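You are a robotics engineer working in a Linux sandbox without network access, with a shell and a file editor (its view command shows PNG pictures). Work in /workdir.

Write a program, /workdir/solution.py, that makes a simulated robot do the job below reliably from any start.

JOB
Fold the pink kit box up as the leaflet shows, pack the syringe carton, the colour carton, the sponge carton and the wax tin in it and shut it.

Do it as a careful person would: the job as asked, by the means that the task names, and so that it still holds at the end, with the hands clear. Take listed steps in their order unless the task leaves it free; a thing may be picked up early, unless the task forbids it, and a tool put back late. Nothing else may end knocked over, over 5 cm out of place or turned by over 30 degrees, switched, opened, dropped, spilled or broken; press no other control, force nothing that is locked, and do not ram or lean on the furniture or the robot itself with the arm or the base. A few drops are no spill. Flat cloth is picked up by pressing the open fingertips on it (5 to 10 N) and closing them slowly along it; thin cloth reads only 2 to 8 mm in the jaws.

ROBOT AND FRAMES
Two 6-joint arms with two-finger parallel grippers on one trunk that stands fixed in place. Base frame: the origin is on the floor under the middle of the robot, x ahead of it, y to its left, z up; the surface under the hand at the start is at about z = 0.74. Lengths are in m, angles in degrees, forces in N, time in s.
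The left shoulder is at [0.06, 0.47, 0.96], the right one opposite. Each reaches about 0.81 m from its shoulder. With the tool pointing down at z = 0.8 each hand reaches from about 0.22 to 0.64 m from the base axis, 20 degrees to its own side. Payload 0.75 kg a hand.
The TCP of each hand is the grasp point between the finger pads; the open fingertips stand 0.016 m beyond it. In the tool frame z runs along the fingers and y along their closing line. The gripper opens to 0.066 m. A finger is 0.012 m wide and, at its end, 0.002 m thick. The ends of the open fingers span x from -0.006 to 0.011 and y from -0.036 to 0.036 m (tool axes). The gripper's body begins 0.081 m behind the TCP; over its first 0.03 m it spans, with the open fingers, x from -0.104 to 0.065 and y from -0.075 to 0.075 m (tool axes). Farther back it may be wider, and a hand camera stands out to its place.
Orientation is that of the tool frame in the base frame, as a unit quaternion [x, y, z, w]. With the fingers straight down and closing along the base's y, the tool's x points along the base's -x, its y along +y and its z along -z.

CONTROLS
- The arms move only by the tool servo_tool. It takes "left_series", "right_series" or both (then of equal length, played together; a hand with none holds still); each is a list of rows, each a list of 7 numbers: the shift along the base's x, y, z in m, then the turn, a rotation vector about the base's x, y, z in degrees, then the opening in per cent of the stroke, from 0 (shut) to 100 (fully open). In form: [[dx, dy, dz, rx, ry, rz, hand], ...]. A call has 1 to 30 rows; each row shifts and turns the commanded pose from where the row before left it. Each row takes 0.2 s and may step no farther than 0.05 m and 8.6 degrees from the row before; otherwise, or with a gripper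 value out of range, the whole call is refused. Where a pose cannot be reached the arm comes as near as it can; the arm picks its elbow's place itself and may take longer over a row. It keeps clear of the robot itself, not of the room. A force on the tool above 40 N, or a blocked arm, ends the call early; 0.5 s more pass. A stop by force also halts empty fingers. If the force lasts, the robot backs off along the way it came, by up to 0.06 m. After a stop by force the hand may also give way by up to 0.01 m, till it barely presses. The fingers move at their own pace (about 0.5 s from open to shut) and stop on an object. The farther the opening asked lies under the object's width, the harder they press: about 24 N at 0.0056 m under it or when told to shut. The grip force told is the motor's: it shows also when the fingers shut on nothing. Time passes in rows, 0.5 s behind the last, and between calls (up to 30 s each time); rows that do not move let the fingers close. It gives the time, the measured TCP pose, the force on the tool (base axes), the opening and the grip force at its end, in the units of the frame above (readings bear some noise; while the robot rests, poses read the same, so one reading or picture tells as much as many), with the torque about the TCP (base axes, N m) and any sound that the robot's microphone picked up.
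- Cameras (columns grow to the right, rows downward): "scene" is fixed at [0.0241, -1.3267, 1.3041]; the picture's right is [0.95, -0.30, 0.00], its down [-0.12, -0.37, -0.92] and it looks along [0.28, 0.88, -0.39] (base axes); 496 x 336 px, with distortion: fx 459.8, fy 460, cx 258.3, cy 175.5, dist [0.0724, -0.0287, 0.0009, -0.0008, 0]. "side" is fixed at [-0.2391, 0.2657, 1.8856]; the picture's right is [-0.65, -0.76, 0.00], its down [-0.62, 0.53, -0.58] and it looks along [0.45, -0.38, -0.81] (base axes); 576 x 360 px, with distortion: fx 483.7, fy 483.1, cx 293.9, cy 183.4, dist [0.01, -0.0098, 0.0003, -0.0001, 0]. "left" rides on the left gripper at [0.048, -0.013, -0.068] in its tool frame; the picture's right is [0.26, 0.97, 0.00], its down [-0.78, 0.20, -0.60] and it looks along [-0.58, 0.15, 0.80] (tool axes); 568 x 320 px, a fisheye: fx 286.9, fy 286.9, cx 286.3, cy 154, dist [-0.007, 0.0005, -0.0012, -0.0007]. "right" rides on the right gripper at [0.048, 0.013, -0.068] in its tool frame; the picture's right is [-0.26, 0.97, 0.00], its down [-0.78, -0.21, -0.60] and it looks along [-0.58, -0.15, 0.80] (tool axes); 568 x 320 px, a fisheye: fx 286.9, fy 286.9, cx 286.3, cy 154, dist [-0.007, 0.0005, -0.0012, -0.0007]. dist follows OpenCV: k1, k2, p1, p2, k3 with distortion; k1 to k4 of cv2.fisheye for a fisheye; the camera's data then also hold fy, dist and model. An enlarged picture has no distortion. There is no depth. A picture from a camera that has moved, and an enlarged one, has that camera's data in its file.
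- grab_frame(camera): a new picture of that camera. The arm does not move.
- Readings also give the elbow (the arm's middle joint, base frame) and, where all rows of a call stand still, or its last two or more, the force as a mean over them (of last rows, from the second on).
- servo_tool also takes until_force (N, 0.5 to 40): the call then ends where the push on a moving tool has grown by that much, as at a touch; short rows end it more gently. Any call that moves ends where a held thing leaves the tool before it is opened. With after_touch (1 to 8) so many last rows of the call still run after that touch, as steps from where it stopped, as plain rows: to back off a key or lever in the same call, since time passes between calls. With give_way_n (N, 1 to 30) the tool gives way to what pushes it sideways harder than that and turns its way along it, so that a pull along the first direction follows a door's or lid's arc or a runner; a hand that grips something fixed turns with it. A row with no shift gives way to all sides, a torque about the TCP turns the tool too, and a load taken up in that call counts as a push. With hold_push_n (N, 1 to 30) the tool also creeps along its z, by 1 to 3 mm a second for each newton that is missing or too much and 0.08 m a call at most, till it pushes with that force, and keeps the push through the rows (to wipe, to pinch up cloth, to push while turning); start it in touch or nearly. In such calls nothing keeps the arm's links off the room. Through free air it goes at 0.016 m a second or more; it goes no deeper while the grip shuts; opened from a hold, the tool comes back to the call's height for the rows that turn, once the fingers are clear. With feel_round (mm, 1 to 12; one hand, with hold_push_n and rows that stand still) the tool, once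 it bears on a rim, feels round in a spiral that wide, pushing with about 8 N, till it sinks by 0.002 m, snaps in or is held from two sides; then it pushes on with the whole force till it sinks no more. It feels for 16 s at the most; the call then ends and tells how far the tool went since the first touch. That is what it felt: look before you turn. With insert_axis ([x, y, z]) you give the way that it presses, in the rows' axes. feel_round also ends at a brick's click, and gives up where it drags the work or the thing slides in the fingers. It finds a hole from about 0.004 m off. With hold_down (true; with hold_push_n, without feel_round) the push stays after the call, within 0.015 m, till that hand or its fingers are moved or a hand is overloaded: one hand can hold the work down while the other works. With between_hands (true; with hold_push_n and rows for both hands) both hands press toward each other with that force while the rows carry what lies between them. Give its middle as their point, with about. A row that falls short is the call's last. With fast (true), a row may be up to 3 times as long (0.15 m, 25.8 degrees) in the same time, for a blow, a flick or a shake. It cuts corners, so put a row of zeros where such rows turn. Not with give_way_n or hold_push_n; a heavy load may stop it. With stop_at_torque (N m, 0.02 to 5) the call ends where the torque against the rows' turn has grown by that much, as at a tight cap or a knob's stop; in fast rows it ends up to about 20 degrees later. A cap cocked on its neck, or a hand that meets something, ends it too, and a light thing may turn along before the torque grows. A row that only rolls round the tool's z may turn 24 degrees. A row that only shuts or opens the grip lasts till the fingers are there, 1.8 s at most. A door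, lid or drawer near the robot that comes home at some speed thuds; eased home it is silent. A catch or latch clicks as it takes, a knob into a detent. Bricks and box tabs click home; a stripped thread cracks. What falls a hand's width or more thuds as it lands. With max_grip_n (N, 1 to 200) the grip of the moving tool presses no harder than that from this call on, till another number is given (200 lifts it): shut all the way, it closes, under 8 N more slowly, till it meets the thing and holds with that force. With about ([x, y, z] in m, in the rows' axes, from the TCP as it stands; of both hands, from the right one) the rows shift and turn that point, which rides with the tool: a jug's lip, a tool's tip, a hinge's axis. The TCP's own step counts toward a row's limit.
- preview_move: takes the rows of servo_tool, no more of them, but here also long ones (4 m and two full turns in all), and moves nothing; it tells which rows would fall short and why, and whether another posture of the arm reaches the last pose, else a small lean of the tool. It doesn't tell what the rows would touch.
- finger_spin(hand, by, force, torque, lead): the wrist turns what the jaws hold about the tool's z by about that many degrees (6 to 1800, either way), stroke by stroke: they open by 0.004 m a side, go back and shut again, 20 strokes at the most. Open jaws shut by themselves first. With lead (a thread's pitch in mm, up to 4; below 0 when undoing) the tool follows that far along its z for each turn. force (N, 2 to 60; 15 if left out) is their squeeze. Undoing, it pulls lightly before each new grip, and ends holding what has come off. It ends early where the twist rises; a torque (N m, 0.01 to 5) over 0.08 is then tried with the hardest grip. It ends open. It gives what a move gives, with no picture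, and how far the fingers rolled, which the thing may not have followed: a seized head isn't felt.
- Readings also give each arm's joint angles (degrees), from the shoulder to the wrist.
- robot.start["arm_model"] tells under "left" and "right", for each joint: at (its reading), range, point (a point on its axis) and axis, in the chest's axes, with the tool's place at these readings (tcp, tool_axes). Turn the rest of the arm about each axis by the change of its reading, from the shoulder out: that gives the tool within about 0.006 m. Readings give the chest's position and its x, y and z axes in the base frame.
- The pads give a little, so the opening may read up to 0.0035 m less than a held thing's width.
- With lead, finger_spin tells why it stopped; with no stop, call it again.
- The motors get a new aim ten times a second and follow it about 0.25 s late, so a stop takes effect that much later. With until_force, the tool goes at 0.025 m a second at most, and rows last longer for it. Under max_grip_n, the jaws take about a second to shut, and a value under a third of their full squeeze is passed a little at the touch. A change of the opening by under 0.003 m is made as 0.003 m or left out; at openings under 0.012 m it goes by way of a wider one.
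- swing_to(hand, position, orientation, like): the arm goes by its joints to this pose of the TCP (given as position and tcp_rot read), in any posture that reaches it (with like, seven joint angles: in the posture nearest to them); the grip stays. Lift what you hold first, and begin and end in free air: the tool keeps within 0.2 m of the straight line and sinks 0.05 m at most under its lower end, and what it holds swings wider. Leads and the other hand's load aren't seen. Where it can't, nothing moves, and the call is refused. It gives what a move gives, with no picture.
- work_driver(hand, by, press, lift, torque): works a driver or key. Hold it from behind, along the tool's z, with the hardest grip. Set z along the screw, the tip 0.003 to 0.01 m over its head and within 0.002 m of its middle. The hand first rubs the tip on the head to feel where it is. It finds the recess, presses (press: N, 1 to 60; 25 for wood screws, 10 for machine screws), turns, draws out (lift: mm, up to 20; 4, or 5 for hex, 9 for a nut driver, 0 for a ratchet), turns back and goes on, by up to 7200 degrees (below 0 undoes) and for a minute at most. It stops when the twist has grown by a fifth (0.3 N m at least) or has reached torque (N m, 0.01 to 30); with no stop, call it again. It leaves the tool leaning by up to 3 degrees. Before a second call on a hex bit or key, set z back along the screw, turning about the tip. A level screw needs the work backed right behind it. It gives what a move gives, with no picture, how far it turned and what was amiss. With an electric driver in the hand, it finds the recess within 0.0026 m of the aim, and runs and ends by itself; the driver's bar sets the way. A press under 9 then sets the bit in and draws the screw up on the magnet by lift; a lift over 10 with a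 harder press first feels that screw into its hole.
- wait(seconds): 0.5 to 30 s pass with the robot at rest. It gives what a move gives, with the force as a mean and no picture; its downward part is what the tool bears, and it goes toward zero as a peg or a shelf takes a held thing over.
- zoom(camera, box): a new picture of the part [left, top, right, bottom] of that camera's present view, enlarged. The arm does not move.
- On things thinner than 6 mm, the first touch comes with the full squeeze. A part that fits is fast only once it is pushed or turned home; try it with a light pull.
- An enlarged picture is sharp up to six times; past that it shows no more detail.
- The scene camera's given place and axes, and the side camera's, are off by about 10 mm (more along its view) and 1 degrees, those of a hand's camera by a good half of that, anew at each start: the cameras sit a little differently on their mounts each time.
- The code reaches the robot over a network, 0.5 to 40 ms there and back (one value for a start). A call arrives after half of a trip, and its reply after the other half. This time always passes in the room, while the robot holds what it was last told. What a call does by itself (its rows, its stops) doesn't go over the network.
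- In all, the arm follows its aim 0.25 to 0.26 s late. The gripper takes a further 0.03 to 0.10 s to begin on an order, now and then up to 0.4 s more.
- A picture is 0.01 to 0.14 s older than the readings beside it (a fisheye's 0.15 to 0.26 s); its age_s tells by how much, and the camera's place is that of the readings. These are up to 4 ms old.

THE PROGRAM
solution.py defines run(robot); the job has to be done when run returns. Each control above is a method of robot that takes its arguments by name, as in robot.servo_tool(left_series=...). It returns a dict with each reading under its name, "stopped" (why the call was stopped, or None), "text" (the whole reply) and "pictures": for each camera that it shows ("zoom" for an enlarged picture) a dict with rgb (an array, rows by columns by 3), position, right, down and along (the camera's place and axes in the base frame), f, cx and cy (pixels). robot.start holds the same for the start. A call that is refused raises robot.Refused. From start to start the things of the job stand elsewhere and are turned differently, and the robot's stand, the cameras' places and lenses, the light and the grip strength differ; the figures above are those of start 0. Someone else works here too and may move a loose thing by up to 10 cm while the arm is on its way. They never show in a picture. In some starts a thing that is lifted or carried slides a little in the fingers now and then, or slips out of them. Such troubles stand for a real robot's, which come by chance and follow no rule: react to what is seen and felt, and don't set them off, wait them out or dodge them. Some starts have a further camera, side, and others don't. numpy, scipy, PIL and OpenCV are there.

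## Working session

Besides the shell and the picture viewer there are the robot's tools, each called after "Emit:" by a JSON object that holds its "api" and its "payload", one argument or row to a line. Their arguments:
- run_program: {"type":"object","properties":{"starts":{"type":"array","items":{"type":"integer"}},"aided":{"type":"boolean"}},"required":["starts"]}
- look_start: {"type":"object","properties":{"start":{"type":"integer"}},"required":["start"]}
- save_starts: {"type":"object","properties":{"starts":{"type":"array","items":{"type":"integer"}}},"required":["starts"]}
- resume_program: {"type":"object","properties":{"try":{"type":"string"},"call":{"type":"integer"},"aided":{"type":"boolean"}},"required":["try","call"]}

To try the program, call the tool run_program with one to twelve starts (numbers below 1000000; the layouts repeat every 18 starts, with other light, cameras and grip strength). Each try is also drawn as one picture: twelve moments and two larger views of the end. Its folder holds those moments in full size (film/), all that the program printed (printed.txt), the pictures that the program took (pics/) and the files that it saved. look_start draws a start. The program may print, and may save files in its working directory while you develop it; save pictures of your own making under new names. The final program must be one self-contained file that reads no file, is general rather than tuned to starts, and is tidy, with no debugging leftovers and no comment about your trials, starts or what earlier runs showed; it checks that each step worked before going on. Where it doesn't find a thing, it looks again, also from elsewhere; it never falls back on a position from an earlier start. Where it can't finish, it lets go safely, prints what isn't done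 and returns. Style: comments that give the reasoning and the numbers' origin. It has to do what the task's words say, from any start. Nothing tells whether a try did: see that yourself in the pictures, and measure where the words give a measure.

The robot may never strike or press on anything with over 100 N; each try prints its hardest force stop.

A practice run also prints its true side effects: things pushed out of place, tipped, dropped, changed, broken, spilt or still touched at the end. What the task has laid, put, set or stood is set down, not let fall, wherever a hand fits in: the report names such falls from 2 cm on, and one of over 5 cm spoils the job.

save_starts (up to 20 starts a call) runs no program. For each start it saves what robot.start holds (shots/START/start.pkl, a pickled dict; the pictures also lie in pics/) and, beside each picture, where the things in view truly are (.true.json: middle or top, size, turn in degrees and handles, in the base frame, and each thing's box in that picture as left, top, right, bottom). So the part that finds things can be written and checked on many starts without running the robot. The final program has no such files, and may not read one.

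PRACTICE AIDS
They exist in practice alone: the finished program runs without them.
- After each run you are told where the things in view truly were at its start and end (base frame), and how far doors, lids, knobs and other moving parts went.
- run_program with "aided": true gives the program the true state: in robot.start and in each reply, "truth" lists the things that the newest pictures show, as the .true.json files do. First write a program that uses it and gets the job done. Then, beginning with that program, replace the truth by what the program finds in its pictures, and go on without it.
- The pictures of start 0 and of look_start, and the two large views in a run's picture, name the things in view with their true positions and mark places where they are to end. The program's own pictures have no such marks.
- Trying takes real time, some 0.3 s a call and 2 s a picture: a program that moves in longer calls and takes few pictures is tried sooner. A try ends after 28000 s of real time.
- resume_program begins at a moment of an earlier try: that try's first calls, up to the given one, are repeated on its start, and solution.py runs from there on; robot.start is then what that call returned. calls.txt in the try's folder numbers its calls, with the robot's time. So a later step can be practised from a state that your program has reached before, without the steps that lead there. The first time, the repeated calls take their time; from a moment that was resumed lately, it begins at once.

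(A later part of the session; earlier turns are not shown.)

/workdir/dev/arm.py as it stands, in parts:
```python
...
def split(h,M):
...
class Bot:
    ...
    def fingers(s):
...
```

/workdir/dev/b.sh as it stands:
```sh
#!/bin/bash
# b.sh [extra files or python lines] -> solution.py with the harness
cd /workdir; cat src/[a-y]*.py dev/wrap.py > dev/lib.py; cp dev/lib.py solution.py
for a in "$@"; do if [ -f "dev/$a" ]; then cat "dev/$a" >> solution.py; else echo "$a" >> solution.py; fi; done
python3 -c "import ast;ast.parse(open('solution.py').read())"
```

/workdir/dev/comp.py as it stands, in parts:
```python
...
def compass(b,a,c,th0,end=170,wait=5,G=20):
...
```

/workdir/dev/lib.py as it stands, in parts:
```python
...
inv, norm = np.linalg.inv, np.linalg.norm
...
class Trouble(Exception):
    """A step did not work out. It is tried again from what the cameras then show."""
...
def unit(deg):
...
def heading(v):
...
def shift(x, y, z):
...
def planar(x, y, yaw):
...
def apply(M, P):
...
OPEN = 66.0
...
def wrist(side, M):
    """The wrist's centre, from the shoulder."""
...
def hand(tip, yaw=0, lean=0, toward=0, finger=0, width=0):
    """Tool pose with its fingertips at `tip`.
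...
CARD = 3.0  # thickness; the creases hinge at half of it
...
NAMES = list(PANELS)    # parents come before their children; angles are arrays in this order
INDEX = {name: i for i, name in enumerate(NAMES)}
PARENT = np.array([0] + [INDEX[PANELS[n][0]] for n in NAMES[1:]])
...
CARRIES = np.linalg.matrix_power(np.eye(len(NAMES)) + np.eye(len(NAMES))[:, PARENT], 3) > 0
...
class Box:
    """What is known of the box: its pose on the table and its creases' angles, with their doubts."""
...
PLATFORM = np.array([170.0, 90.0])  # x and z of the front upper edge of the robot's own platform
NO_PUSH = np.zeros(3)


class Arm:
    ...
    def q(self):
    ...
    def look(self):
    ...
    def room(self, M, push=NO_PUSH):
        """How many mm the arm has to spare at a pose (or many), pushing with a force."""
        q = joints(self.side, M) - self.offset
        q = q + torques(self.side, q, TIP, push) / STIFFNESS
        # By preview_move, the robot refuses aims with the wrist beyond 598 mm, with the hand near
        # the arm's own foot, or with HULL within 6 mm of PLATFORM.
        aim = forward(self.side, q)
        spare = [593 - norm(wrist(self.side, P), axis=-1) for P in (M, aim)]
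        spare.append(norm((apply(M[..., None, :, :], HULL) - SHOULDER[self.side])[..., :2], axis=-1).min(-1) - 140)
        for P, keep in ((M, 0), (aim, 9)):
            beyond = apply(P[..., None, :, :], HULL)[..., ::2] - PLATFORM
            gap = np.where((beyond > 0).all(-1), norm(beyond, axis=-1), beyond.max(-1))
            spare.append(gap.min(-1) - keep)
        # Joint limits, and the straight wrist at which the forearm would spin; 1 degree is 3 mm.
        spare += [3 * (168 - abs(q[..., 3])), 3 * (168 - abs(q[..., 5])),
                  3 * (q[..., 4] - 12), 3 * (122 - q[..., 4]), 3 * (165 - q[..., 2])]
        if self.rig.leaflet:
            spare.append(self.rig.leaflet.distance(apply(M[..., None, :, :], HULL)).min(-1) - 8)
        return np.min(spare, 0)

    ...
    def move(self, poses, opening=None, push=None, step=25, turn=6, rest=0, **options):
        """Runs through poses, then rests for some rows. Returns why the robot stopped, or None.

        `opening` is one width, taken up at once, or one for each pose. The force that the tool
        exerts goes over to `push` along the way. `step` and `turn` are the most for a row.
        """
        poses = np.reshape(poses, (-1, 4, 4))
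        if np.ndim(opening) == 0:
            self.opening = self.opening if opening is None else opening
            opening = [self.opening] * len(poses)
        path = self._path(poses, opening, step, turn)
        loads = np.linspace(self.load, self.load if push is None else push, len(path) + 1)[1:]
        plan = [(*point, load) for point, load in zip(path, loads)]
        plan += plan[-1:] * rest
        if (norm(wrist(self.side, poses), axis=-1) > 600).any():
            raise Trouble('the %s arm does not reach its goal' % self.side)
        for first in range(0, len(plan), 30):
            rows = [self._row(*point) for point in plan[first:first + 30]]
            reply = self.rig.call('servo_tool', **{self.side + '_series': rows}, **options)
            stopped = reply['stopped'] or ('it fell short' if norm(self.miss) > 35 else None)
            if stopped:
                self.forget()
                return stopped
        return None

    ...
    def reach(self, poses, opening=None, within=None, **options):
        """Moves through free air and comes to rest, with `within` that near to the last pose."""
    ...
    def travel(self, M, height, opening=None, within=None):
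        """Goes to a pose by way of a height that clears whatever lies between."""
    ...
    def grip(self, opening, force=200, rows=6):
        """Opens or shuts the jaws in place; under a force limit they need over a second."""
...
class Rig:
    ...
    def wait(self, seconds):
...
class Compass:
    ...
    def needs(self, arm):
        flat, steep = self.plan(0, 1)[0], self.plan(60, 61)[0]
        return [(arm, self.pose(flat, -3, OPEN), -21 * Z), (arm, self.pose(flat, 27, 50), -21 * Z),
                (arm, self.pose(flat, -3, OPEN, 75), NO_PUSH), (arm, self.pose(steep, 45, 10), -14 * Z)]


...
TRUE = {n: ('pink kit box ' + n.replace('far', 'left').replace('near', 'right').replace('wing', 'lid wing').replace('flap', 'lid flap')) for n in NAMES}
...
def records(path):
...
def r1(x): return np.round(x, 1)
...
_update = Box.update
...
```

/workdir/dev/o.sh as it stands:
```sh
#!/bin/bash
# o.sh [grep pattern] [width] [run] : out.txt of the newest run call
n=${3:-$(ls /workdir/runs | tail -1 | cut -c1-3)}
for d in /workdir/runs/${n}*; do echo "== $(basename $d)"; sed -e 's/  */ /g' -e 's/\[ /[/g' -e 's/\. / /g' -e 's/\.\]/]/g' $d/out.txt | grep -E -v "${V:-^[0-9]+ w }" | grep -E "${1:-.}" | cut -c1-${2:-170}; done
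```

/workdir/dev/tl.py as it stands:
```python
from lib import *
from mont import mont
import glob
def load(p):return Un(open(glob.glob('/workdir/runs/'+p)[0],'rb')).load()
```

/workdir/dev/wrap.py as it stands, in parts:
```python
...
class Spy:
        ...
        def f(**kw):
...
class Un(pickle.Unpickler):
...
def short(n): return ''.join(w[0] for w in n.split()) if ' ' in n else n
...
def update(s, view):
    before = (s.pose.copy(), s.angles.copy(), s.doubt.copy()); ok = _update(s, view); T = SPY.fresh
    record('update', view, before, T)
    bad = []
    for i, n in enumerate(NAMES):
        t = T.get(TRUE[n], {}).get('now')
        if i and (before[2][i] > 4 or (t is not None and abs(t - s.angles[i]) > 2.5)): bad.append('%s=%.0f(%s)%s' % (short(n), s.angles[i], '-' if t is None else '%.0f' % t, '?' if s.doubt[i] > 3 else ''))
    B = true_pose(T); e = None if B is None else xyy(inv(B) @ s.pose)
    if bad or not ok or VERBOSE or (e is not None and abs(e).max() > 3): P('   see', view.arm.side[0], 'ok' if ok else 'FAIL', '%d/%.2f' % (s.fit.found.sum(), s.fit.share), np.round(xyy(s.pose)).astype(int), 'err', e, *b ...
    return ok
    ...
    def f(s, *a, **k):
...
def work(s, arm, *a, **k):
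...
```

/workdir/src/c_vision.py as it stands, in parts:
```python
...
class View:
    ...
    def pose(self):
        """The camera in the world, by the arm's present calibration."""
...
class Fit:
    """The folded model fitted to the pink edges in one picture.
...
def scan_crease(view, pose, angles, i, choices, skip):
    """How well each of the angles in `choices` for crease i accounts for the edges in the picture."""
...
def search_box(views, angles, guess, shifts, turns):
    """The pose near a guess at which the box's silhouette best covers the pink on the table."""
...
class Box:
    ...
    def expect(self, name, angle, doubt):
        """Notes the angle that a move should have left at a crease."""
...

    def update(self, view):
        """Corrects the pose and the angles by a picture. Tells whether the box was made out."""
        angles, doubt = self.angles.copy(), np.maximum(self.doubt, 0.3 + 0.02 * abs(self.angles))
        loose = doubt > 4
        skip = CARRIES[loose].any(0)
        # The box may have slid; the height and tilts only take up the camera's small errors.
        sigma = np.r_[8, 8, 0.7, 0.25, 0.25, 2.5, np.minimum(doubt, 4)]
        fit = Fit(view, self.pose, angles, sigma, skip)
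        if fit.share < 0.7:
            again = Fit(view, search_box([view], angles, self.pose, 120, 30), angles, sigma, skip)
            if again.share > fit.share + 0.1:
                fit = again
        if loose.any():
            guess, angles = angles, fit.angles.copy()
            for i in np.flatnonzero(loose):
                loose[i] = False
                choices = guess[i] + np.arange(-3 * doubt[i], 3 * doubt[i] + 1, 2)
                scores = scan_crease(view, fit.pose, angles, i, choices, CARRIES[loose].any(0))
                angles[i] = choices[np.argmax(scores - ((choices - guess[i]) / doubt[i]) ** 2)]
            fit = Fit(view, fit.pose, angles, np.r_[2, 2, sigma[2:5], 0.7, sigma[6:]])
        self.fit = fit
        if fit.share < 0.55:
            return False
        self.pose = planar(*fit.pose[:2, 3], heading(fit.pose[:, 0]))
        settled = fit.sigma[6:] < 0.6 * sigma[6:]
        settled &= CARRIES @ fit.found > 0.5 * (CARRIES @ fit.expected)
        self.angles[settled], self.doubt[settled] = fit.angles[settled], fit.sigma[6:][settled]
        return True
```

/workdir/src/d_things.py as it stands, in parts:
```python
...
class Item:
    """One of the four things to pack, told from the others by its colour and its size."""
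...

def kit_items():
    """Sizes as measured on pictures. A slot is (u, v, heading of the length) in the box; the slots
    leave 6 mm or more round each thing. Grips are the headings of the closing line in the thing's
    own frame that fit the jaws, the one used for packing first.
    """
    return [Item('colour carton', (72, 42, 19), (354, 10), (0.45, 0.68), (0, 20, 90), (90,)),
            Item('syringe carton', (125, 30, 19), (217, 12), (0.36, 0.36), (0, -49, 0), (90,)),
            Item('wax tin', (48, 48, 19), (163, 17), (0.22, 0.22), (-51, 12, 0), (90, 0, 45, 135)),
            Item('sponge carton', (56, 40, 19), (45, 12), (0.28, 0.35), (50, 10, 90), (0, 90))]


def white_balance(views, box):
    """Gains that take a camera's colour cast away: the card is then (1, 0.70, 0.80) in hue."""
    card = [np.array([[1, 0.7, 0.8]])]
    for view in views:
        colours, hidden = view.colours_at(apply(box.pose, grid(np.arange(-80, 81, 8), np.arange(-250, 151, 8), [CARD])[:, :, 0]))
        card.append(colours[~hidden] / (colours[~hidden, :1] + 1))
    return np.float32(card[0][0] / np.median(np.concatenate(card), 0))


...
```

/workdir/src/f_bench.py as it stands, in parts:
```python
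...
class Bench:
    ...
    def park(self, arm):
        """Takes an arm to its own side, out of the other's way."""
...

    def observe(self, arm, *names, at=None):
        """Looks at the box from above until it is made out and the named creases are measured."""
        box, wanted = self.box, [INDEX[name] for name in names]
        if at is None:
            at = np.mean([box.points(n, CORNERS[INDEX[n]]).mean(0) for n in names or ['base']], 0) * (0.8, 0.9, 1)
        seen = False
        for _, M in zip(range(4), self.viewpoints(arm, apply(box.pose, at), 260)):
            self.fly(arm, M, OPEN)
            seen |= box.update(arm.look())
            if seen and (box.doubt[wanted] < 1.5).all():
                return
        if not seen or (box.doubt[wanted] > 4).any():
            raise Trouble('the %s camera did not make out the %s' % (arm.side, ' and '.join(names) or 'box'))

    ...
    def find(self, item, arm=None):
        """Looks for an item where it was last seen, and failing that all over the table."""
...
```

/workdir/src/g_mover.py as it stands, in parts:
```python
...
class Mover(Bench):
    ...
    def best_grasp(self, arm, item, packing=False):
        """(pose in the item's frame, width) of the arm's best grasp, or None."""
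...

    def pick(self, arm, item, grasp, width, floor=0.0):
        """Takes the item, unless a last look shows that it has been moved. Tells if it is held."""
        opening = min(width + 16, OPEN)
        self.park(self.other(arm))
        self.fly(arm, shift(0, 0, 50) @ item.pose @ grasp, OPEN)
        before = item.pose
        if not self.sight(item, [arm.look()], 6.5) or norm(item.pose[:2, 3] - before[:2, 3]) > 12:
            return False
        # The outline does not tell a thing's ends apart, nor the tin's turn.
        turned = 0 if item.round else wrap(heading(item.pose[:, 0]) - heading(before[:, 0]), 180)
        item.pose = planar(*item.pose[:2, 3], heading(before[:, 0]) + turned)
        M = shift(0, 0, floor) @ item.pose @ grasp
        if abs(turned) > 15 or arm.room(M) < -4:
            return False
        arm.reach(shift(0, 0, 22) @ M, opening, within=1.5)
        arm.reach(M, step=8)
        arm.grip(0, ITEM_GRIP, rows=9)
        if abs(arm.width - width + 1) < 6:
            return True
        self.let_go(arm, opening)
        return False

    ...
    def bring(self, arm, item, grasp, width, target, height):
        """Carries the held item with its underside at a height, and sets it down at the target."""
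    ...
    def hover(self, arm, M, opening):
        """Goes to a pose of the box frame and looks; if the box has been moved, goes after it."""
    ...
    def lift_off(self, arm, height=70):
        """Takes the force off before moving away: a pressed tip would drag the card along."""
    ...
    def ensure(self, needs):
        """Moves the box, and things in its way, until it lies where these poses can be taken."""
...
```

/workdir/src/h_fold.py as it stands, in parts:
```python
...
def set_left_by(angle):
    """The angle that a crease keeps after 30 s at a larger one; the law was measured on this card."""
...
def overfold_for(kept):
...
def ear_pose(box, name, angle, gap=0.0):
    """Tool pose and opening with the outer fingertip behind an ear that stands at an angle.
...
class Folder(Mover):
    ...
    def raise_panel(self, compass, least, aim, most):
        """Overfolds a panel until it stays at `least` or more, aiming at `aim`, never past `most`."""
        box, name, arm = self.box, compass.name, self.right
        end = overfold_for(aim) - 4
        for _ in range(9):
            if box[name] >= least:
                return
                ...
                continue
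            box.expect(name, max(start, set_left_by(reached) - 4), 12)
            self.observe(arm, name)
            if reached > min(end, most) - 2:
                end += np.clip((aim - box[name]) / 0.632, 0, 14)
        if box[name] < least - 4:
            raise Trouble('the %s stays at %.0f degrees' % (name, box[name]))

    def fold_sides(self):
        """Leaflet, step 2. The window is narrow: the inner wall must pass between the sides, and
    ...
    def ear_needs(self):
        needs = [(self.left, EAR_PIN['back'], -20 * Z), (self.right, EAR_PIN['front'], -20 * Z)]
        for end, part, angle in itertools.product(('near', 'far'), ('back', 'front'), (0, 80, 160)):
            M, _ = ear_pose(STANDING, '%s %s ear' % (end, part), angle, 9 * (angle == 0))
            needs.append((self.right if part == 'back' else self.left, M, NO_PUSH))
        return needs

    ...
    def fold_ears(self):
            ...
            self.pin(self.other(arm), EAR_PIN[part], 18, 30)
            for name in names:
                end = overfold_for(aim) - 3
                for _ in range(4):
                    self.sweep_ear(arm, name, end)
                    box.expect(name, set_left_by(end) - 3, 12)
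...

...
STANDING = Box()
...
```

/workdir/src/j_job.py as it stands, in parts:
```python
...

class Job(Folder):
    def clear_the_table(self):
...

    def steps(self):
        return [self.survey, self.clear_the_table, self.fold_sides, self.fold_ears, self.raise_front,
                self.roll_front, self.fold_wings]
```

```bash
cd /workdir && python3 - <<'E'
import re
def sub(f,a,b):
    p='src/'+f;s=open(p).read();assert s.count(a)==1,(f,a,s.count(a));open(p,'w').write(s.replace(a,b))
s=open('src/c_vision.py').read()
i=s.index('    def update(self, view):')
s=s[:i]+'''    def update(self, view):
        """Corrects the pose and the angles by a picture. Tells whether the box was made out."""
        angles, doubt = self.angles.copy(), np.hypot(self.doubt, 0.3)
        loose = doubt > 4
        skip = CARRIES[loose].any(0)
        # The box may have slid; the height and tilts only take up the camera's small errors.
        sigma = np.r_[8, 8, 0.7, 0.25, 0.25, 2.5, np.clip(doubt, 0.3 + 0.02 * abs(angles), 4)]
        fit = Fit(view, self.pose, angles, sigma, skip)
        if fit.share < 0.7:
            again = Fit(view, search_box([view], angles, self.pose, 120, 30), angles, sigma, skip)
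            if again.share > fit.share + 0.1:
                fit = again
        # A panel whose edges are not where they should be is looked for ever farther afield.
        lost = (fit.expected > 9) & (fit.found < 0.25 * fit.expected) & CARRIES.any(1)
        doubt[lost], sigma[6:][lost] = 16, 4
        loose |= lost
        if loose.any():
            angles, unknown = fit.angles.copy(), loose.copy()
            for i in np.flatnonzero(loose):
                unknown[i] = False
                turns = np.arange(-3 * doubt[i], 3 * doubt[i] + 1, 2)
                scores = scan_crease(view, fit.pose, angles, i, self.angles[i] + turns, CARRIES[unknown].any(0))
                angles[i] = self.angles[i] + turns[np.argmax(scores - (turns / doubt[i]) ** 2)]
            fit = Fit(view, fit.pose, angles, np.r_[2, 2, sigma[2:5], 0.7, sigma[6:]])
        self.fit = fit
        if fit.share < 0.55:
            return False
        self.pose = planar(*fit.pose[:2, 3], heading(fit.pose[:, 0]))
        # The points of an edge share their errors, so a fit is three times less sure than it seems.
        noise = 3 * fit.sigma[6:] / np.sqrt(np.maximum(1 - (fit.sigma / sigma)[6:] ** 2, 1e-6))
        agrees = CARRIES @ fit.found > 0.5 * (CARRIES @ fit.expected)
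        gain = agrees * doubt ** 2 / (doubt ** 2 + noise ** 2)
        self.angles += gain * (fit.angles - self.angles)
        missing = loose & ~agrees & (CARRIES @ fit.expected > 9)
        self.doubt = np.where(missing, np.minimum(1.4 * doubt, 30), doubt * np.sqrt(1 - gain))
        return True
'''
open('src/c_vision.py','w').write(s)
sub('f_bench.py','''            if seen and (box.doubt[wanted] < 1.5).all():
                return
        if not seen or (box.doubt[wanted] > 4).any():''','''            if seen and (box.doubt[wanted] < within).all():
                return
        if not seen or (box.doubt[wanted] > 2.5 * within).any():''')
sub('f_bench.py','def observe(self, arm, *names, at=None):','def observe(self, arm, *names, at=None, within=2.5):')
sub('d_things.py',s_old:=open('src/d_things.py').read().split('def kit_items():')[1].split('def white_balance')[0],'''
    """Sizes as measured on pictures. A slot is (u, v, the hand's yaw) in the box; the slots leave
    6 mm or more round each thing, and room for the fingers in this order. Grips are the headings of
    the closing line in the thing's own frame that fit the jaws, the one used for packing first.
    """
    return [Item('syringe carton', (125, 30, 19), (217, 12), (0.36, 0.36), (0, -49, 0), (90,)),
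            Item('colour carton', (72, 42, 19), (354, 10), (0.45, 0.68), (0, 20, -90), (90,)),
            Item('sponge carton', (56, 40, 19), (45, 12), (0.28, 0.35), (50, 10, 0), (0, 90)),
            Item('wax tin', (48, 48, 19), (163, 17), (0.22, 0.22), (-51, 12, 0), (90, 0, 45, 135))]


''')
sub('h_fold.py','''            box.expect(name, max(start, set_left_by(reached) - 4), 12)
            self.observe(arm, name)
            if reached > min(end, most) - 2:
''','''            box.expect(name, max(start, set_left_by(reached) - 4), 12)
            # Folded this far, a side presses its ears on the flat walls, which splays them.
            for ear in (NAMES[i] for i in np.flatnonzero(PARENT == INDEX[name]) if reached > 140):
                box.expect(ear, min(box[ear], -20), 12)
            self.observe(arm, name, within=2.5 if reached > 110 else 6)
            # From a shallow start the needle slides up to the crease, and the go falls short.
            if reached > min(end, most) - 2 and start > 55:
''')
sub('h_fold.py','end = overfold_for(aim) - 4\n','end = overfold_for(aim)\n')
sub('h_fold.py',"(0, 80, 160)):\n            M, _ = ear_pose(STANDING, '%s %s ear' % (end, part), angle, 9 * (angle == 0))","(-30, 60, 160)):\n            M, _ = ear_pose(STANDING, '%s %s ear' % (end, part), angle, 9 * (angle < 0))")
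sub('h_fold.py','''            for name in names:
                end = overfold_for(aim) - 3
''','''            for name in names:
                end = overfold_for(aim) - 3
                self.observe(arm, name)
''')
sub('g_mover.py','def pick(self, arm, item, grasp, width, floor=0.0):','def pick(self, arm, item, grasp, width):')
sub('g_mover.py','M = shift(0, 0, floor) @ item.pose @ grasp','M = item.pose @ grasp')
open('src/i_lid.py','w').write('''# ----------------------------------------------------------------------------- packing and shutting

def on_lid(wall, lid, along, off=CARD / 2):
    """(v, z) of a point at a distance from the lid's crease, `off` outside the middle of its card."""
    return ((76.6, CARD / 2) + 47 * unit(wall) + along * unit(wall + lid) + off * unit(wall + lid - 90)) * (-1, 1)


LID = 143.3  # from its crease to the flap's


def flap_grip(lift, flap, along=19):
    """The right hand on the flap, the lid lifted by an angle; the back wall's crease takes most."""
    at = on_lid(0.8 * lift, 0.2 * lift, LID, 0) + along * unit(lift + flap) * (-1, 1)
    return hand((0, *at), 0, min(45, lift + flap - 90), 90)


def lid_scoop(point, lean, opening=OPEN):
    """The right hand behind the lid, with its lower fingertip at (v, z)."""
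    return hand((0, *point), 0, lean, -90, -1, opening)


def straddle(total, along, over=0, opening=36, dip=46):
    """The left hand astride the flap's crease, the lid being `total` degrees from flat.

    The upper fingertip is on the lid; the lower one lies `dip` degrees under the lid's plane.
    """
    return hand((0, *on_lid(86, total - 86, along, CARD / 2 + over)), 0, dip + total - 180, 90, -1, opening)


RIM_PIN = hand((0, 74.5, 50), 0, 45, 90)        # on top of the front wall
BACK_STOP = hand((0, -84, 34), -90, 35, -90)    # both fingertips just behind the back wall
# Rows of back wall, lid, where the fingertip touches the lid, the hand's lean and its opening. The
# tip moves outward: sliding inward, it would fold the lid before the wall and crush the back ears.
RAISING = ((25, 12, 102, 65, OPEN), (45, 14, 106, 65, OPEN), (65, 15, 111, 65, OPEN),
           (80, 15, 116, 62, OPEN), (92, 16, 120, 58, OPEN))
CURLING = ((90, 30, 120, 55, OPEN), (89, 48, 118, 50, 30), (88, 62, 105, 45, 0))
HANDOVER = (87, 70, 90, 43, 0)


def lid_push(wall, lid, along, lean, opening, gap=0):
    return lid_scoop(on_lid(wall, lid, along, CARD / 2 + gap), lean, opening)


class Packer(Folder):
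    """Packs the things, and shuts the lid as the leaflet's last two steps show."""

    def pack_needs(self):
        return [(self.left, hand((*item.slot[:2], z), item.slot[2]), NO_PUSH)
                for item in self.items for z in (8, 75)]

    def lid_needs(self):
        left, right = self.left, self.right
        return [(right, M, NO_PUSH) for M in (flap_grip(0, 60), flap_grip(40, 60), lid_scoop((-300, 7), 60),
                                              lid_push(*RAISING[-1]), lid_push(*HANDOVER), BACK_STOP)] + [
            (left, RIM_PIN, -12 * Z), (left, straddle(157, 140, 40), NO_PUSH),
            (left, straddle(180, 122, 0, 55, 0), -8 * Z)]

    def in_box(self, item):
        """Whether its outline lies within the walls, give or take the 4 mm that a sighting errs."""
        u, v, _ = apply(inv(self.box.pose) @ item.pose, item.rim).T
        return abs(u).max() < 94 and -79 < v.min() and v.max() < 72

    def pack(self):
        """Sets each thing down in its slot, and sees that it lies there."""
        box, left = self.box, self.left
        for item in self.items:
            for _ in range(0 if item.packed else 5):
                self.ensure(self.pack_needs() + self.lid_needs())
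                self.park(self.right)
                self.observe(left)
                self.find(item)
                grasp = self.best_grasp(left, item, True)
                if grasp and self.pick(left, item, *grasp):
                    u, v, yaw = item.slot
                    target = shift(0, 0, CARD) @ planar(u, v, yaw + 90 - heading(grasp[0][:, 1]))
                    self.bring(left, item, *grasp, box.pose @ target, box.top + 12)
                    self.find(item, left)
                    item.packed = self.in_box(item)
                    if item.packed:
                        break
            if not item.packed:
                raise Trouble('the %s is not in the box' % item.name)

    @property
    def lid_total(self):
        return self.box['back wall'] + self.box['lid']

    def observe_lid(self, arm, wall, lid, doubt):
        self.box.expect('back wall', wall, doubt)
        self.box.expect('lid', lid, doubt)
        self.observe(arm, 'lid', within=5)

    def lift_by_flap(self, lift):
        """Lifts the lid until its creases keep its end high enough for a finger to pass under."""
        box, right = self.box, self.right
        start, flap = self.lid_total, box['flap']
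        self.hover(right, flap_grip(start, flap, 80), OPEN)
        right.reach(box.pose @ flap_grip(start, flap, 45), 36)
        right.reach(box.pose @ flap_grip(start, flap), within=2, step=12)
        right.grip(0, 10, rows=7)
        self.work(right, [flap_grip(a, flap) for a in np.linspace(start, lift, 6)[1:]], step=12)
        self.rig.wait(10)
        # Eased back to where the card would hold it, the lid does not spring from the fingers.
        self.work(right, [flap_grip(a, flap) for a in np.linspace(lift, lift / 2, 4)[1:]], step=12)
        right.grip(36, rows=3)
        right.reach(box.pose @ flap_grip(lift / 2, flap, 80))
        self.observe_lid(right, 0.2 * lift, 0.05 * lift, 5)

    def raise_back(self):
        """Leaflet, step 7: the right hand stands the back wall up and curls the lid over the box."""
        box, left, right = self.box, self.left, self.right
        self.hover(left, shift(0, 0, 50) @ RIM_PIN, OPEN)
        left.reach(box.pose @ shift(0, 0, 5) @ RIM_PIN, 0, within=2)
        self.work(left, [shift(0, 0, z) @ RIM_PIN for z in (2, 0, 0, 0)], push=(0, -1, -12))
        for lift in (42, 50, 58, None):
            height = on_lid(box['back wall'], box['lid'], LID)[1]
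            if height > 14:
                break
            if lift is None:
                raise Trouble('the lid does not stay off the table')
            self.lift_by_flap(lift)
        rows = [row for row in RAISING + CURLING if row[0] + row[1] > self.lid_total + 5]
        right.finger = -1
        if self.lid_total < 30:
            # The upper finger has to pass over the flap, so the lower one goes in as high as it can.
            z = max(6, height - 12)
            self.hover(right, lid_scoop((-300, z + 60), 60), OPEN)
            right.reach(box.pose @ lid_scoop((-290, z), 60), within=2)
            self.work(right, [lid_scoop((-262, z), 60), lid_scoop((-250, z + 7), 60),
                              lid_scoop((-232, max(36, z + 14)), 62)], step=6)
        else:
            behind = (box['back wall'], box['lid'], *(rows or CURLING[-1:])[0][2:])
            right.travel(box.pose @ lid_push(*behind, 45), box.top + 35, behind[-1])
            right.reach(box.pose @ lid_push(*behind, 8))
        for row in rows:
            if self.work(right, lid_push(*row), [row[-1]], step=10):
                raise Trouble('the lid jammed')
            if row == RAISING[-1]:
                self.rig.wait(15)  # for the back wall's crease to take its set
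        self.lift_off(left, 5)
        left.reach(box.pose @ np.array([shift(0, 60, 25) @ RIM_PIN, hand((0, 140, 130), 0, 30, 90)]), 36)
        self.work(right, [lid_push(*HANDOVER)] * 3, 0, step=4)
        right.finger = 0
        box.expect('back wall', HANDOVER[0], 2.5)
        box.expect('lid', HANDOVER[1], 5)

    def tuck_flap(self):
        """Leaflet, step 8: the left hand holds the flap bent in while it lowers the lid, then lets
        it spring against the front wall. The right hand keeps the box from sliding away.
        """
        box, left, right = self.box, self.left, self.right
        left.reach(box.pose @ straddle(self.lid_total, 150, 40), OPEN)
        box.expect('flap', box['flap'], 5)
        if not box.update(left.look()) or not 140 < self.lid_total < 168:
            raise Trouble('the lid does not stand over the box')
        total = self.lid_total
        left.finger = -1
        left.reach(box.pose @ straddle(total, 140, 25), 36)
        left.reach(box.pose @ straddle(total, 134, 6), within=1.5)
        self.work(left, straddle(total + 1, 132), push=-2 * Z, step=3)
        right.reach([shift(0, 0, 30) @ right.pose, box.pose @ shift(0, -46, 56) @ BACK_STOP])
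        right.reach(box.pose @ shift(0, -14, 0) @ BACK_STOP, 50)
        right.reach(box.pose @ BACK_STOP, within=1.5)
        for angle, along, force in ((total, 122, 2), (total, 112, 4), (total, 106, 5), (163, 106, 5), (169, 106, 4)):
            self.work(left, straddle(max(angle, total), along), push=(0, -force, -2), step=3)
        # The lower finger leaves over the front wall as the jaws open and the hand comes upright.
        self.work(left, [straddle(170, 112, 0, 40, 35), straddle(171, 120, 0, 55, 15)], [40, 55], -3 * Z, step=3)
        for angle, force in ((175, 4), (179, 5), (180, 5)):
            self.work(left, straddle(angle, 122, 0, 55, 0), push=-force * Z, step=3)
        self.rig.wait(30)
        self.lift_off(left)
        right.reach(box.pose @ np.array([shift(0, -15, 0) @ BACK_STOP, shift(0, -50, 70) @ BACK_STOP]))
        self.park(right)
        box.expect('flap', 87, 3)
        self.observe_lid(left, 87, 90, 6)

    def shut_lid(self):
        if self.lid_total < 175:
            self.ensure(self.lid_needs())
            self.raise_back()
            self.tuck_flap()
        if self.lid_total < 175:
            raise Trouble('the lid stands open by %.0f degrees' % (180 - self.lid_total))


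''')
sub('j_job.py','class Job(Folder):','class Job(Packer):')
sub('j_job.py','self.roll_front, self.fold_wings]','self.roll_front, self.fold_wings, self.pack, self.shut_lid]')
E
cd dev && python3 - <<'E'
s=open('wrap.py').read()
s=s.replace("'%s=%.0f(%s)%s' % (short(n), s.angles[i], '-' if t is None else '%.0f' % t, '?' if s.doubt[i] > 3 else '')","'%s=%.0f(%s)%s' % (short(n), s.angles[i], '-' if t is None else '%.0f' % t, '?%.0f' % s.doubt[i] if s.doubt[i] > 3 else '')")
open('wrap.py','w').write(s)
E
./b.sh "RESUME='/workdir/runs/055_start4/s2.pkl'" && python3 t_g.py 055_start4 159,161,191,193,204,250,265,267,277,287,298
```

```text
159 True eye [ -4   9 255] fs=37>25±6.0(34.1)
161 True eye [ 91 -90 258] fs=21>22±1.7(34.1)
191 True eye [-20   8 263] fs=91>94±1.3(93.8) ffe=0>0±0.4(-36.6) fbe=0>0±0.4(-36.6)
193 True eye [ 70 -41 179] ffe=0>0±0.4(-36.6) fbe=0>0±0.4(-36.6)
204 True eye [-92  16 246] ffe=0>0±0.4(-36.6)
250 True eye [-168   16  268] ns=85>78±0.7(79.0)
265 True eye [-165   15  262] ns=92>92±0.8(93.2) nfe=0>0±0.4(-37.0) nbe=0>0±0.4(-37.0)
267 True eye [-97 -41 178] fbe=0>0±0.4(-36.6) nbe=0>0±0.4(-37.0)
277 True eye [-91  23 249] ffe=0>0±0.4(-36.4) nfe=0>0±0.4(-37.0)
287 True eye [ -70 -115  160] ffe=0>0±0.4(-36.4) nfe=0>0±0.4(-37.0) nbe=0>-0±0.4(-37.0)
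298 True eye [-138  -47  263] ffe=0>0±0.4(-36.4) nfe=0>-9±12.8(-36.9) nbe=89>89±16.8(-36.9)
```

```bash
cd /workdir/dev && cat > t_h.py <<'E'
from tl import *
import lib
lib.SPY=type('S',(),{'p':lambda s,*a:None,'fresh':{},'truth':{}})()
run=sys.argv[1];ns=[int(a) for a in sys.argv[2].split(',')];ims=[]
for r in records(glob.glob('/workdir/runs/%s/data.pkl'%run)[0]):
    if r[0]=='update' and r[1] in ns:
        _,n,view,(pose,ang,doubt),T=r
        ta=np.array([T.get(TRUE[m],{}).get('now',ang[i]) for i,m in enumerate(NAMES)]);ta[0]=0
        for a in (ang,ta):
            f=Fit(view,pose,a,np.r_[8,8,.7,.25,.25,2.5,np.clip(doubt,0.3+0.02*abs(a),4)])
            print(n,'%.2f'%f.share,*['%s:%d/%d'%(short(m),f.found[i],f.expected[i]) for i,m in enumerate(NAMES) if f.expected[i]>2])
E
python3 t_h.py 055_start4 191,204,265,277,298
```

```text
191 0.85 iw:34/34 lid:5/5 flap:73/73 fs:44/44 fbe:0/9 fw:13/13
191 0.90 iw:35/35 bw:15/15 lid:6/6 flap:73/73 fs:44/44 fbe:11/11 fw:13/14
204 0.82 iw:22/22 bw:13/13 lid:6/6 flap:51/51 fs:48/48 fbe:0/18 fw:1/8 nbe:13/13 nw:55/55
204 0.91 iw:22/22 bw:28/28 lid:7/7 flap:51/51 fs:48/48 fbe:42/43 fw:11/17 nbe:13/13 nw:55/55
265 0.71 iw:23/23 lid:5/5 flap:28/28 fs:48/48 ffe:0/10 fbe:0/23 fw:25/25 ns:42/48 nfe:2/11 nbe:0/24 nw:55/55
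265 0.87 fw:12/12 iw:12/24 lid:5/6 flap:28/28 fs:48/48 ffe:28/28 fbe:0/23 fw:25/25 ns:140/141 nfe:59/59 nbe:55/61 nw:55/61
277 0.73 iw:23/23 lid:4/5 flap:45/45 fs:47/47 fbe:0/18 fw:3/12 ns:10/10 nbe:3/27 nw:54/54
277 0.90 iw:23/23 bw:22/22 lid:7/7 flap:45/45 fs:47/47 fbe:42/43 fw:12/21 ns:16/16 nbe:20/21 nw:55/55
298 0.73 iw:19/20 bw:11/17 lid:9/9 flap:23/23 fs:28/28 fbe:0/25 fw:53/53 ns:137/139 nfe:1/32 nbe:0/37 nw:55/55
298 0.95 iw:19/20 bw:24/24 lid:10/10 flap:23/23 fs:28/28 fbe:43/43 fw:55/55 ns:137/138 nfe:6/6 nbe:51/52 nw:55/55
```

```bash
cd /workdir/dev && cat > t_x.py <<'E'
from tl import *
import lib
for r in records('/workdir/runs/055_start4/data.pkl'):
    if r[0]=='update' and r[1] in (265,):
        _,n,view,(pose,ang,doubt),T=r
        print(r1(ang),r1(doubt))
        b=Box();b.pose,b.angles,b.doubt=pose.copy(),ang.copy(),doubt.copy();ok=lib._update(b,view)
        print(b.fit.expected,b.fit.found,r1(b.fit.angles),r1(b.doubt),sep='\n')
E
python3 t_x.py
```

```text
[ 0.   0.   0.   0.   0.   0.   0.  92.2  0.   0.   0.  91.7  0.   0.
  0. ] [ 0.3  0.3  0.3  0.3  0.3  0.3  0.3  0.6  0.3  0.3  0.3 12.   0.3  0.3
  0.3]
[  1  24   0  20  15   6  28  48  28  43  30 141  63  53  54]
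[  0.  11.   0.   7.  15.   6.  28.  48.  28.  43.  28. 140.   3.   1.
  54.]
[  0.    0.2   0.2   0.2  -0.3   0.1   0.2  92.8 -36.7 -36.6  -0.2  92.1
   0.    0.1  -0. ]
[ 0.4 22.4  0.4  0.4  0.4  0.4  0.4  0.6  2.2  1.5  0.4  0.8  0.4  0.4
  0.4]
```

```bash
cd /workdir && cat > dev/sub.py <<'E'
def sub(f,a,b):
    import glob
    p=glob.glob('/workdir/src/'+f+'*')[0];s=open(p).read();assert s.count(a)==1,(f,a[:60],s.count(a));open(p,'w').write(s.replace(a,b))
def between(f,a,b,new):
    "replace from the start of a up to (not including) b"
    import glob
    p=glob.glob('/workdir/src/'+f+'*')[0];s=open(p).read();assert s.count(a)==1,(f,a[:60],s.count(a));i=s.index(a);j=s.index(b,i+1) if b else len(s);open(p,'w').write(s[:i]+new+s[j:])
E
cd dev && python3 - <<'E'
from sub import *
between('c_','        # A panel whose edges are not where','        self.fit = fit','''        searched = np.zeros(len(NAMES), bool)
        for _ in range(2):
            # A panel whose edges are not where they should be is looked for as well.
            lost = (CARRIES @ fit.expected > 9) & (CARRIES @ (fit.found - 0.25 * fit.expected) < 0) & ~searched
            doubt[lost], sigma[6:][lost] = 16, 4
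            angles, unknown = fit.angles.copy(), (loose | lost) & ~searched
            if not unknown.any():
                break
            for i in np.flatnonzero(unknown):
                unknown[i], searched[i] = False, True
                turns = np.arange(-3 * doubt[i], 3 * doubt[i] + 1, 2)
                scores = scan_crease(view, fit.pose, angles, i, self.angles[i] + turns, CARRIES[unknown].any(0))
                angles[i] = self.angles[i] + turns[np.argmax(scores - (turns / doubt[i]) ** 2)]
            fit = Fit(view, fit.pose, angles, np.r_[2, 2, sigma[2:5], 0.7, sigma[6:]])
''')
between('c_','        agrees = CARRIES','        gain =','''        surplus = fit.found - 0.5 * fit.expected
        agrees = (CARRIES @ surplus > 0) | (surplus > 5)
''')
sub('c_','missing = loose & ~agrees','missing = searched & ~agrees')
E
./b.sh "RESUME='/workdir/runs/055_start4/s2.pkl'" && python3 t_g.py 055_start4 204,250,265,267,277,287,298
```

```text
204 True eye [-92  16 246] ffe=0>0±0.4(-36.6)
250 True eye [-168   16  268] ns=85>78±0.7(79.0)
265 True eye [-165   15  262] ns=92>92±0.7(93.2)
267 True eye [-97 -41 178] fbe=0>0±0.4(-36.6) nbe=0>0±0.4(-37.0)
277 True eye [-91  23 249] ffe=0>0±0.4(-36.4) nfe=0>0±0.4(-37.0)
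287 True eye [ -70 -115  160] ffe=0>0±0.4(-36.4) nfe=0>0±0.4(-37.0) nbe=0>-0±0.4(-37.0)
298 True eye [-138  -47  263] ffe=0>0±0.4(-36.4) nfe=0>-9±12.8(-36.9) nbe=89>89±16.8(-36.9)
```

Emit:
{"api": "resume_program", "payload": {
  "try": "055_start4",
  "call": 111,
  "aided": true
}}

```text
start 4: the program ran to its end; ended at 611 s after 147 calls; force stops 0; side effects: kit box is still touched; picture: runs/056_start4/film.png
truly, at the start (base frame, m): pink kit box middle [0.4, -0.085, 0.741], turned 175.0 degrees; syringe carton middle [0.437, 0.173, 0.749], turned -162.0 degrees; pink kit box inside top [0.4, -0.087, 0.743], turned 175.0 degrees; colour carton middle [0.324, 0.275, 0.749], turned -94.0 degrees; sponge carton middle [0.541, 0.097, 0.749], turned -90.0 degrees; wax tin middle [0.625, 0.196, 0.749], turned 97.0 degrees; pink kit box right side middle [0.285, -0.075, 0.741], turned to 0.0 degrees (shut 90.0, open 0.0); pink kit box right back ear middle [0.277, -0.174, 0.741], turned to 0.0 degrees (shut 90.0, open 0.0); pink kit box back wall middle [0.391, -0.185, 0.741], turned to -0.0 degrees (shut 90.0, open 0.0); pink kit box front wall middle [0.409, 0.014, 0.741], turned to -0.0 degrees (shut 90.0, open 0.0); pink kit box right front ear middle [0.295, 0.027, 0.741], turned to -0.0 degrees (shut 90.0, open 0.0); pink kit box wall top middle [0.412, 0.041, 0.741], turned to -0.0 degrees (shut 90.0, open 0.0); pink kit box left side middle [0.515, -0.096, 0.741], turned to 0.0 degrees (shut 90.0, open 0.0); pink kit box inner wall middle [0.414, 0.068, 0.741], turned to 0.0 degrees (shut 90.0, open 0.0); pink kit box right lid wing middle [0.278, -0.274, 0.741], turned to 0.0 degrees (shut 90.0, open 0.0); pink kit box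 lid middle [0.383, -0.28, 0.741], turned to 0.0 degrees (shut 90.0, open 0.0)
truly, at the end (base frame, m): pink kit box middle [0.424, -0.097, 0.752], turned 179.0 degrees; syringe carton middle [0.467, 0.219, 0.749], turned 150.0 degrees; pink kit box inside top [0.424, -0.099, 0.753], turned 179.0 degrees; colour carton middle [0.324, 0.275, 0.749], turned -94.0 degrees; sponge carton middle [0.561, 0.255, 0.749], turned -120.0 degrees; wax tin middle [0.578, 0.14, 0.749], turned 51.0 degrees; pink kit box right side middle [0.328, -0.095, 0.768], turned to 81.0 degrees (shut 90.0, open 0.0); pink kit box right front ear middle [0.33, 0.007, 0.768], turned to 0.0 degrees (shut 90.0, open 0.0); pink kit box right back ear middle [0.326, -0.195, 0.769], turned to 0.0 degrees (shut 90.0, open 0.0); pink kit box front wall middle [0.426, 0.003, 0.751], turned to 0.3 degrees (shut 90.0, open 0.0); pink kit box back wall middle [0.423, -0.197, 0.752], turned to -0.8 degrees (shut 90.0, open 0.0); pink kit box wall top middle [0.427, 0.03, 0.751], turned to -0.0 degrees (shut 90.0, open 0.0); pink kit box left side middle [0.514, -0.098, 0.782], turned to 90.6 degrees (shut 90.0, open 0.0); pink kit box inner wall middle [0.427, 0.057, 0.751], turned to -0.0 degrees (shut 90.0, open 0.0); pink kit box left front ear middle [0.53, 0.0, 0.783], turned to -29.9 degrees (shut 90.0, open 0.0); pink kit box left back ear middle [0.525, -0.195, 0.784], turned to -29.9 degrees (shut 90.0, open 0.0)
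truly, parts that move: pink kit box right side turns from 90 (shut) to 0 (open) degrees: 0 at the start, 0 to 139.9 on the way, 81 at the end; pink kit box right back ear turns from 90 (shut) to 0 (open) degrees: 0 at the start, -8.5 to 0.3 on the way, 0 at the end; pink kit box back wall turns from 90 (shut) to 0 (open) degrees: -0 at the start, -0.8 to 0.1 on the way, -0.8 at the end; pink kit box front wall turns from 90 (shut) to 0 (open) degrees: -0 at the start, -0 to 0.3 on the way, 0.3 at the end; pink kit box right front ear turns from 90 (shut) to 0 (open) degrees: -0 at the start, -8.6 to 0.1 on the way, 0 at the end; pink kit box wall top turns from 90 (shut) to 0 (open) degrees: -0 at the start, -0 to -0 on the way, -0 at the end; pink kit box left side turns from 90 (shut) to 0 (open) degrees: 0 at the start, 0 to 154.1 on the way, 90.6 at the end; pink kit box inner wall turns from 90 (shut) to 0 (open) degrees: 0 at the start, 0 to 0 on the way, -0 at the end
```

```bash
cd /workdir/dev && V=xxx ./o.sh . 200 | tail -52
```

```text
178 w r tip [53 -3 3] miss [3 2 0] F [4 2 15] w 64.4 G 0 press
179 w r tip [54 -2 4] miss [2 2 0] F [0 -1 14] w 48.5 G 0 draw_arc
180 w r tip [55 -2 5] miss [0 2 -3] F [4 3 15] w 19.6 G 7 draw_arc
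184 draw_arc fs 73 to 153
186 see r ok 219/0.91 [354 -117 -5] err [-2.4 -3 0.3] fs=91(92) ffe=-20(-30)?12 fbe=-30(-30)
186 best_place [400 -100 0] room 19
188 see r ok 129/0.85 [355 -115 -5] err [-2.1 -1 -0.1] ffe=-30(-30)
197 carry [400, -102, 0]
199 see r ok 129/0.86 [400 -98 0] err [-3.3 1.2 -0.3]
203 w r tip [-78 -1 4] miss [0 0 -1] F [0 0 30] w 65.9 G 0 press
204 w r tip [-78 -1 4] miss [0 1 -1] F [2 6 14] w 65.9 G 0 press
205 w r tip [-78 -2 3] miss [0 1 -1] F [2 5 16] w 65.1 G 0 draw_arc
206 w r tip [-78 -2 3] miss [1 2 0] F [-1 0 20] w 65.9 G 0 draw_arc
207 w r tip [-79 -2 3] miss [0 2 0] F [-2 1 21] w 59.6 G 12 draw_arc
208 w r tip [-78 -3 4] miss [0 3 0] F [-4 -1 24] w 56.2 G 10 draw_arc
212 draw_arc ns -0 to 38
214 see r ok 379/0.93 [399 -100 0] err [-3.8 -1 -0 ] ns=18(17)
216 see r ok 123/0.85 [400 -99 0] err [-3.2 0.1 -0.2]
217 w r tip [-113 -1 12] miss [2 1 -1] F [2 0 0] w 65.9 G 0 draw_arc
220 w r tip [-76 -1 3] miss [1 1 0] F [-4 -3 20] w 65.1 G 0 press
221 w r tip [-76 -1 3] miss [1 1 0] F [-1 1 11] w 65.5 G 0 press
222 w r tip [-77 -3 4] miss [2 3 -1] F [-4 -4 16] w 53.6 G 5 draw_arc
223 w r tip [-78 -3 4] miss [3 3 -1] F [-6 -5 17] w 47.0 G 3 draw_arc
227 draw_arc ns 18 to 80
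229 see r ok 371/0.92 [407 -100 0] err [-2.7 -1.6 -0.5] ns=40(39)
232 w r tip [-103 -2 10] miss [2 2 0] F [0 0 1] w 65.9 G 0 draw_arc
235 w r tip [-64 0 3] miss [0 0 0] F [-4 0 19] w 65.1 G 0 press
236 w r tip [-64 0 3] miss [0 0 0] F [-2 2 12] w 65.9 G 0 press
237 w r tip [-66 -2 4] miss [1 1 0] F [-4 -2 16] w 40.0 G 0 draw_arc
238 w r tip [-70 -2 5] miss [5 2 -1] F [-6 -4 17] w 12.2 G 7 draw_arc
242 draw_arc ns 40 to 153
244 see r ok 538/0.94 [418 -101 -1] err [-2.8 -2.6 0 ] ns=81(81) nfe=-0(0) nbe=-0(0)
247 w r tip [-87 -1 23] miss [2 1 0] F [0 0 0] w 65.9 G 0 draw_arc
252 w r tip [-49 0 3] miss [-1 0 0] F [-2 -1 18] w 64.8 G 0 press
253 w r tip [-50 0 3] miss [-1 0 0] F [-4 -1 14] w 64.8 G 0 press
254 w r tip [-50 -1 4] miss [0 1 0] F [-3 -1 18] w 54.0 G 0 draw_arc
255 ! servo_tool right hand out of reach, approached as f:row 11 (row 11: joint 2 at its end (1 is at the shoulder); short by 0.001 m and 0.0 degrees)
255 w r tip [-51 -1 4] miss [5 1 -5] F [-4 0 16] w 31.8 G 0 draw_arc
258 EXC ompass(name, 46.7, 0, 90), 88, 91.5, 160)
 ~~~~~~~~~~~~~~~~^^^^^^^^^^^^^^^^^^^^^^^^^^^^^^^^^^^^^^^^^^^
 File "solution.py", line 1636, in raise_panel
 reached = self.draw_arc(arm, compass, min(end, most), 5 if start < 27 else 30)
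 File "solution.py", line 2097, in f
 r = old(s, *a, **k)
 File "solution.py", line 1623, in draw_arc
 arm.reach(opened[-1] @ shift(0, 0, -55))
 ~~~~~~~~~^^^^^^^^^^^^^^^^^^^^^^^^^^^^^^^
 File "solution.py", line 891, in reach
 stopped = self.move(poses, opening, rest=3, **options)
 File "solution.py", line 861, in move
 raise Trouble('the %s arm does not reach its goal' % self.side)
<run_path>.Trouble: the right arm does not reach its goal
```

```bash
cd /workdir && ls shots | head -3; python3 - <<'E'
import pickle,glob
s=pickle.load(open(glob.glob('shots/*/start.pkl')[0],'rb'))
m=s['arm_model']['right']
for k,v in m.items() if isinstance(m,dict) else enumerate(m):print(k,str(v)[:900])
E
tail -5 runs/056_start4/calls.txt | cut -c1-300; ls runs/056_start4
```

```text
0
1
10
at [54.92, 30.73, 0.0, 55.53, 0.07, 95.1, 54.47]
range [[-175.0, 175.0], [-104.0, 70.0], [0.0, 0.0], [2.0, 178.0], [-175.0, 175.0], [-105.0, 126.0], [-175.0, 175.0]]
point [[0.06, -0.47, -0.048], [0.06, -0.47, 0.0], [0.06, -0.47, 0.0], [0.1775, -0.3027, 0.2274], [0.2922, -0.1393, 0.2405], [0.3496, -0.0577, 0.247], [0.348, -0.0596, 0.1423]]
axis [[0.0, 0.0, 1.0], [-0.8184, 0.5747, 0.0], [0.0, 0.0, 0.0], [-0.8184, 0.5747, 0.0], [0.5735, 0.8166, 0.0652], [-0.8184, 0.5746, 0.0013], [-0.0147, -0.0188, -0.9997]]
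slides [False, False, False, False, False, False, False]
tcp [0.3467, -0.0614, 0.0473]
tool_axes [[-0.9999, -0.007, 0.0141], [-0.0073, 0.9998, -0.0186], [-0.014, -0.0187, -0.9997]]
254 575.0 s servo_tool
255 578.2 s servo_tool
256 608.8 s wait
257 610.5 s servo_tool
258 611.4 s servo_tool
calls.txt
data.pkl
film
film.png
out.txt
pics
printed.txt
solution.py
sx.pkl
```

```bash
cd /workdir/dev && python3 - <<'E'
from sub import *
sub('e_','''        spare += [3 * (168 - abs(q[..., 3])), 3 * (168 - abs(q[..., 5])),
                  3 * (q[..., 4] - 12), 3 * (122 - q[..., 4]), 3 * (165 - q[..., 2])]
''','''        spare.append(3 * np.minimum(q - JOINT_RANGE[0], JOINT_RANGE[1] - q).min(-1))
''')
sub('e_','''        # Joint limits, and the straight wrist at which the forearm would spin; 1 degree is 3 mm.
''','''        # A degree at a joint counts as 3 mm.
''')
sub('e_','NO_PUSH = np.zeros(3)\n','''# The joints' ranges in robot.start['arm_model'] less a margin, and without the straight wrist.
JOINT_RANGE = np.array([(-168, -100, 0, -168, 12, -168), (168, 68.5, 165, 168, 122, 168)])
NO_PUSH = np.zeros(3)
''')
sub('e_','''            stopped = reply['stopped'] or ('it fell short' if norm(self.miss) > 35 else None)
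''','''            short = 'out of reach' in reply['text'] or norm(self.miss) > 35
            stopped = reply['stopped'] or ('it fell short' if short else None)
''')
sub('h_','''        arm.reach(opened[-1] @ shift(0, 0, -55))
''','''        arm.reach([opened[-1] @ shift(0, 0, -20), compass.pose(distance + 15, min(rows[-1, 0], 25), OPEN, 62)])
''')
sub('h_','''(arm, self.pose(steep, 45, 10), -14 * Z)]''','''(arm, self.pose(steep, 45, 10), -16 * Z),
                (arm, self.pose(steep, 45, OPEN) @ shift(0, 0, -20), NO_PUSH)]''')
E
./b.sh "RESUME='/workdir/runs/055_start4/s2.pkl'"
```

```text
(no output)
```

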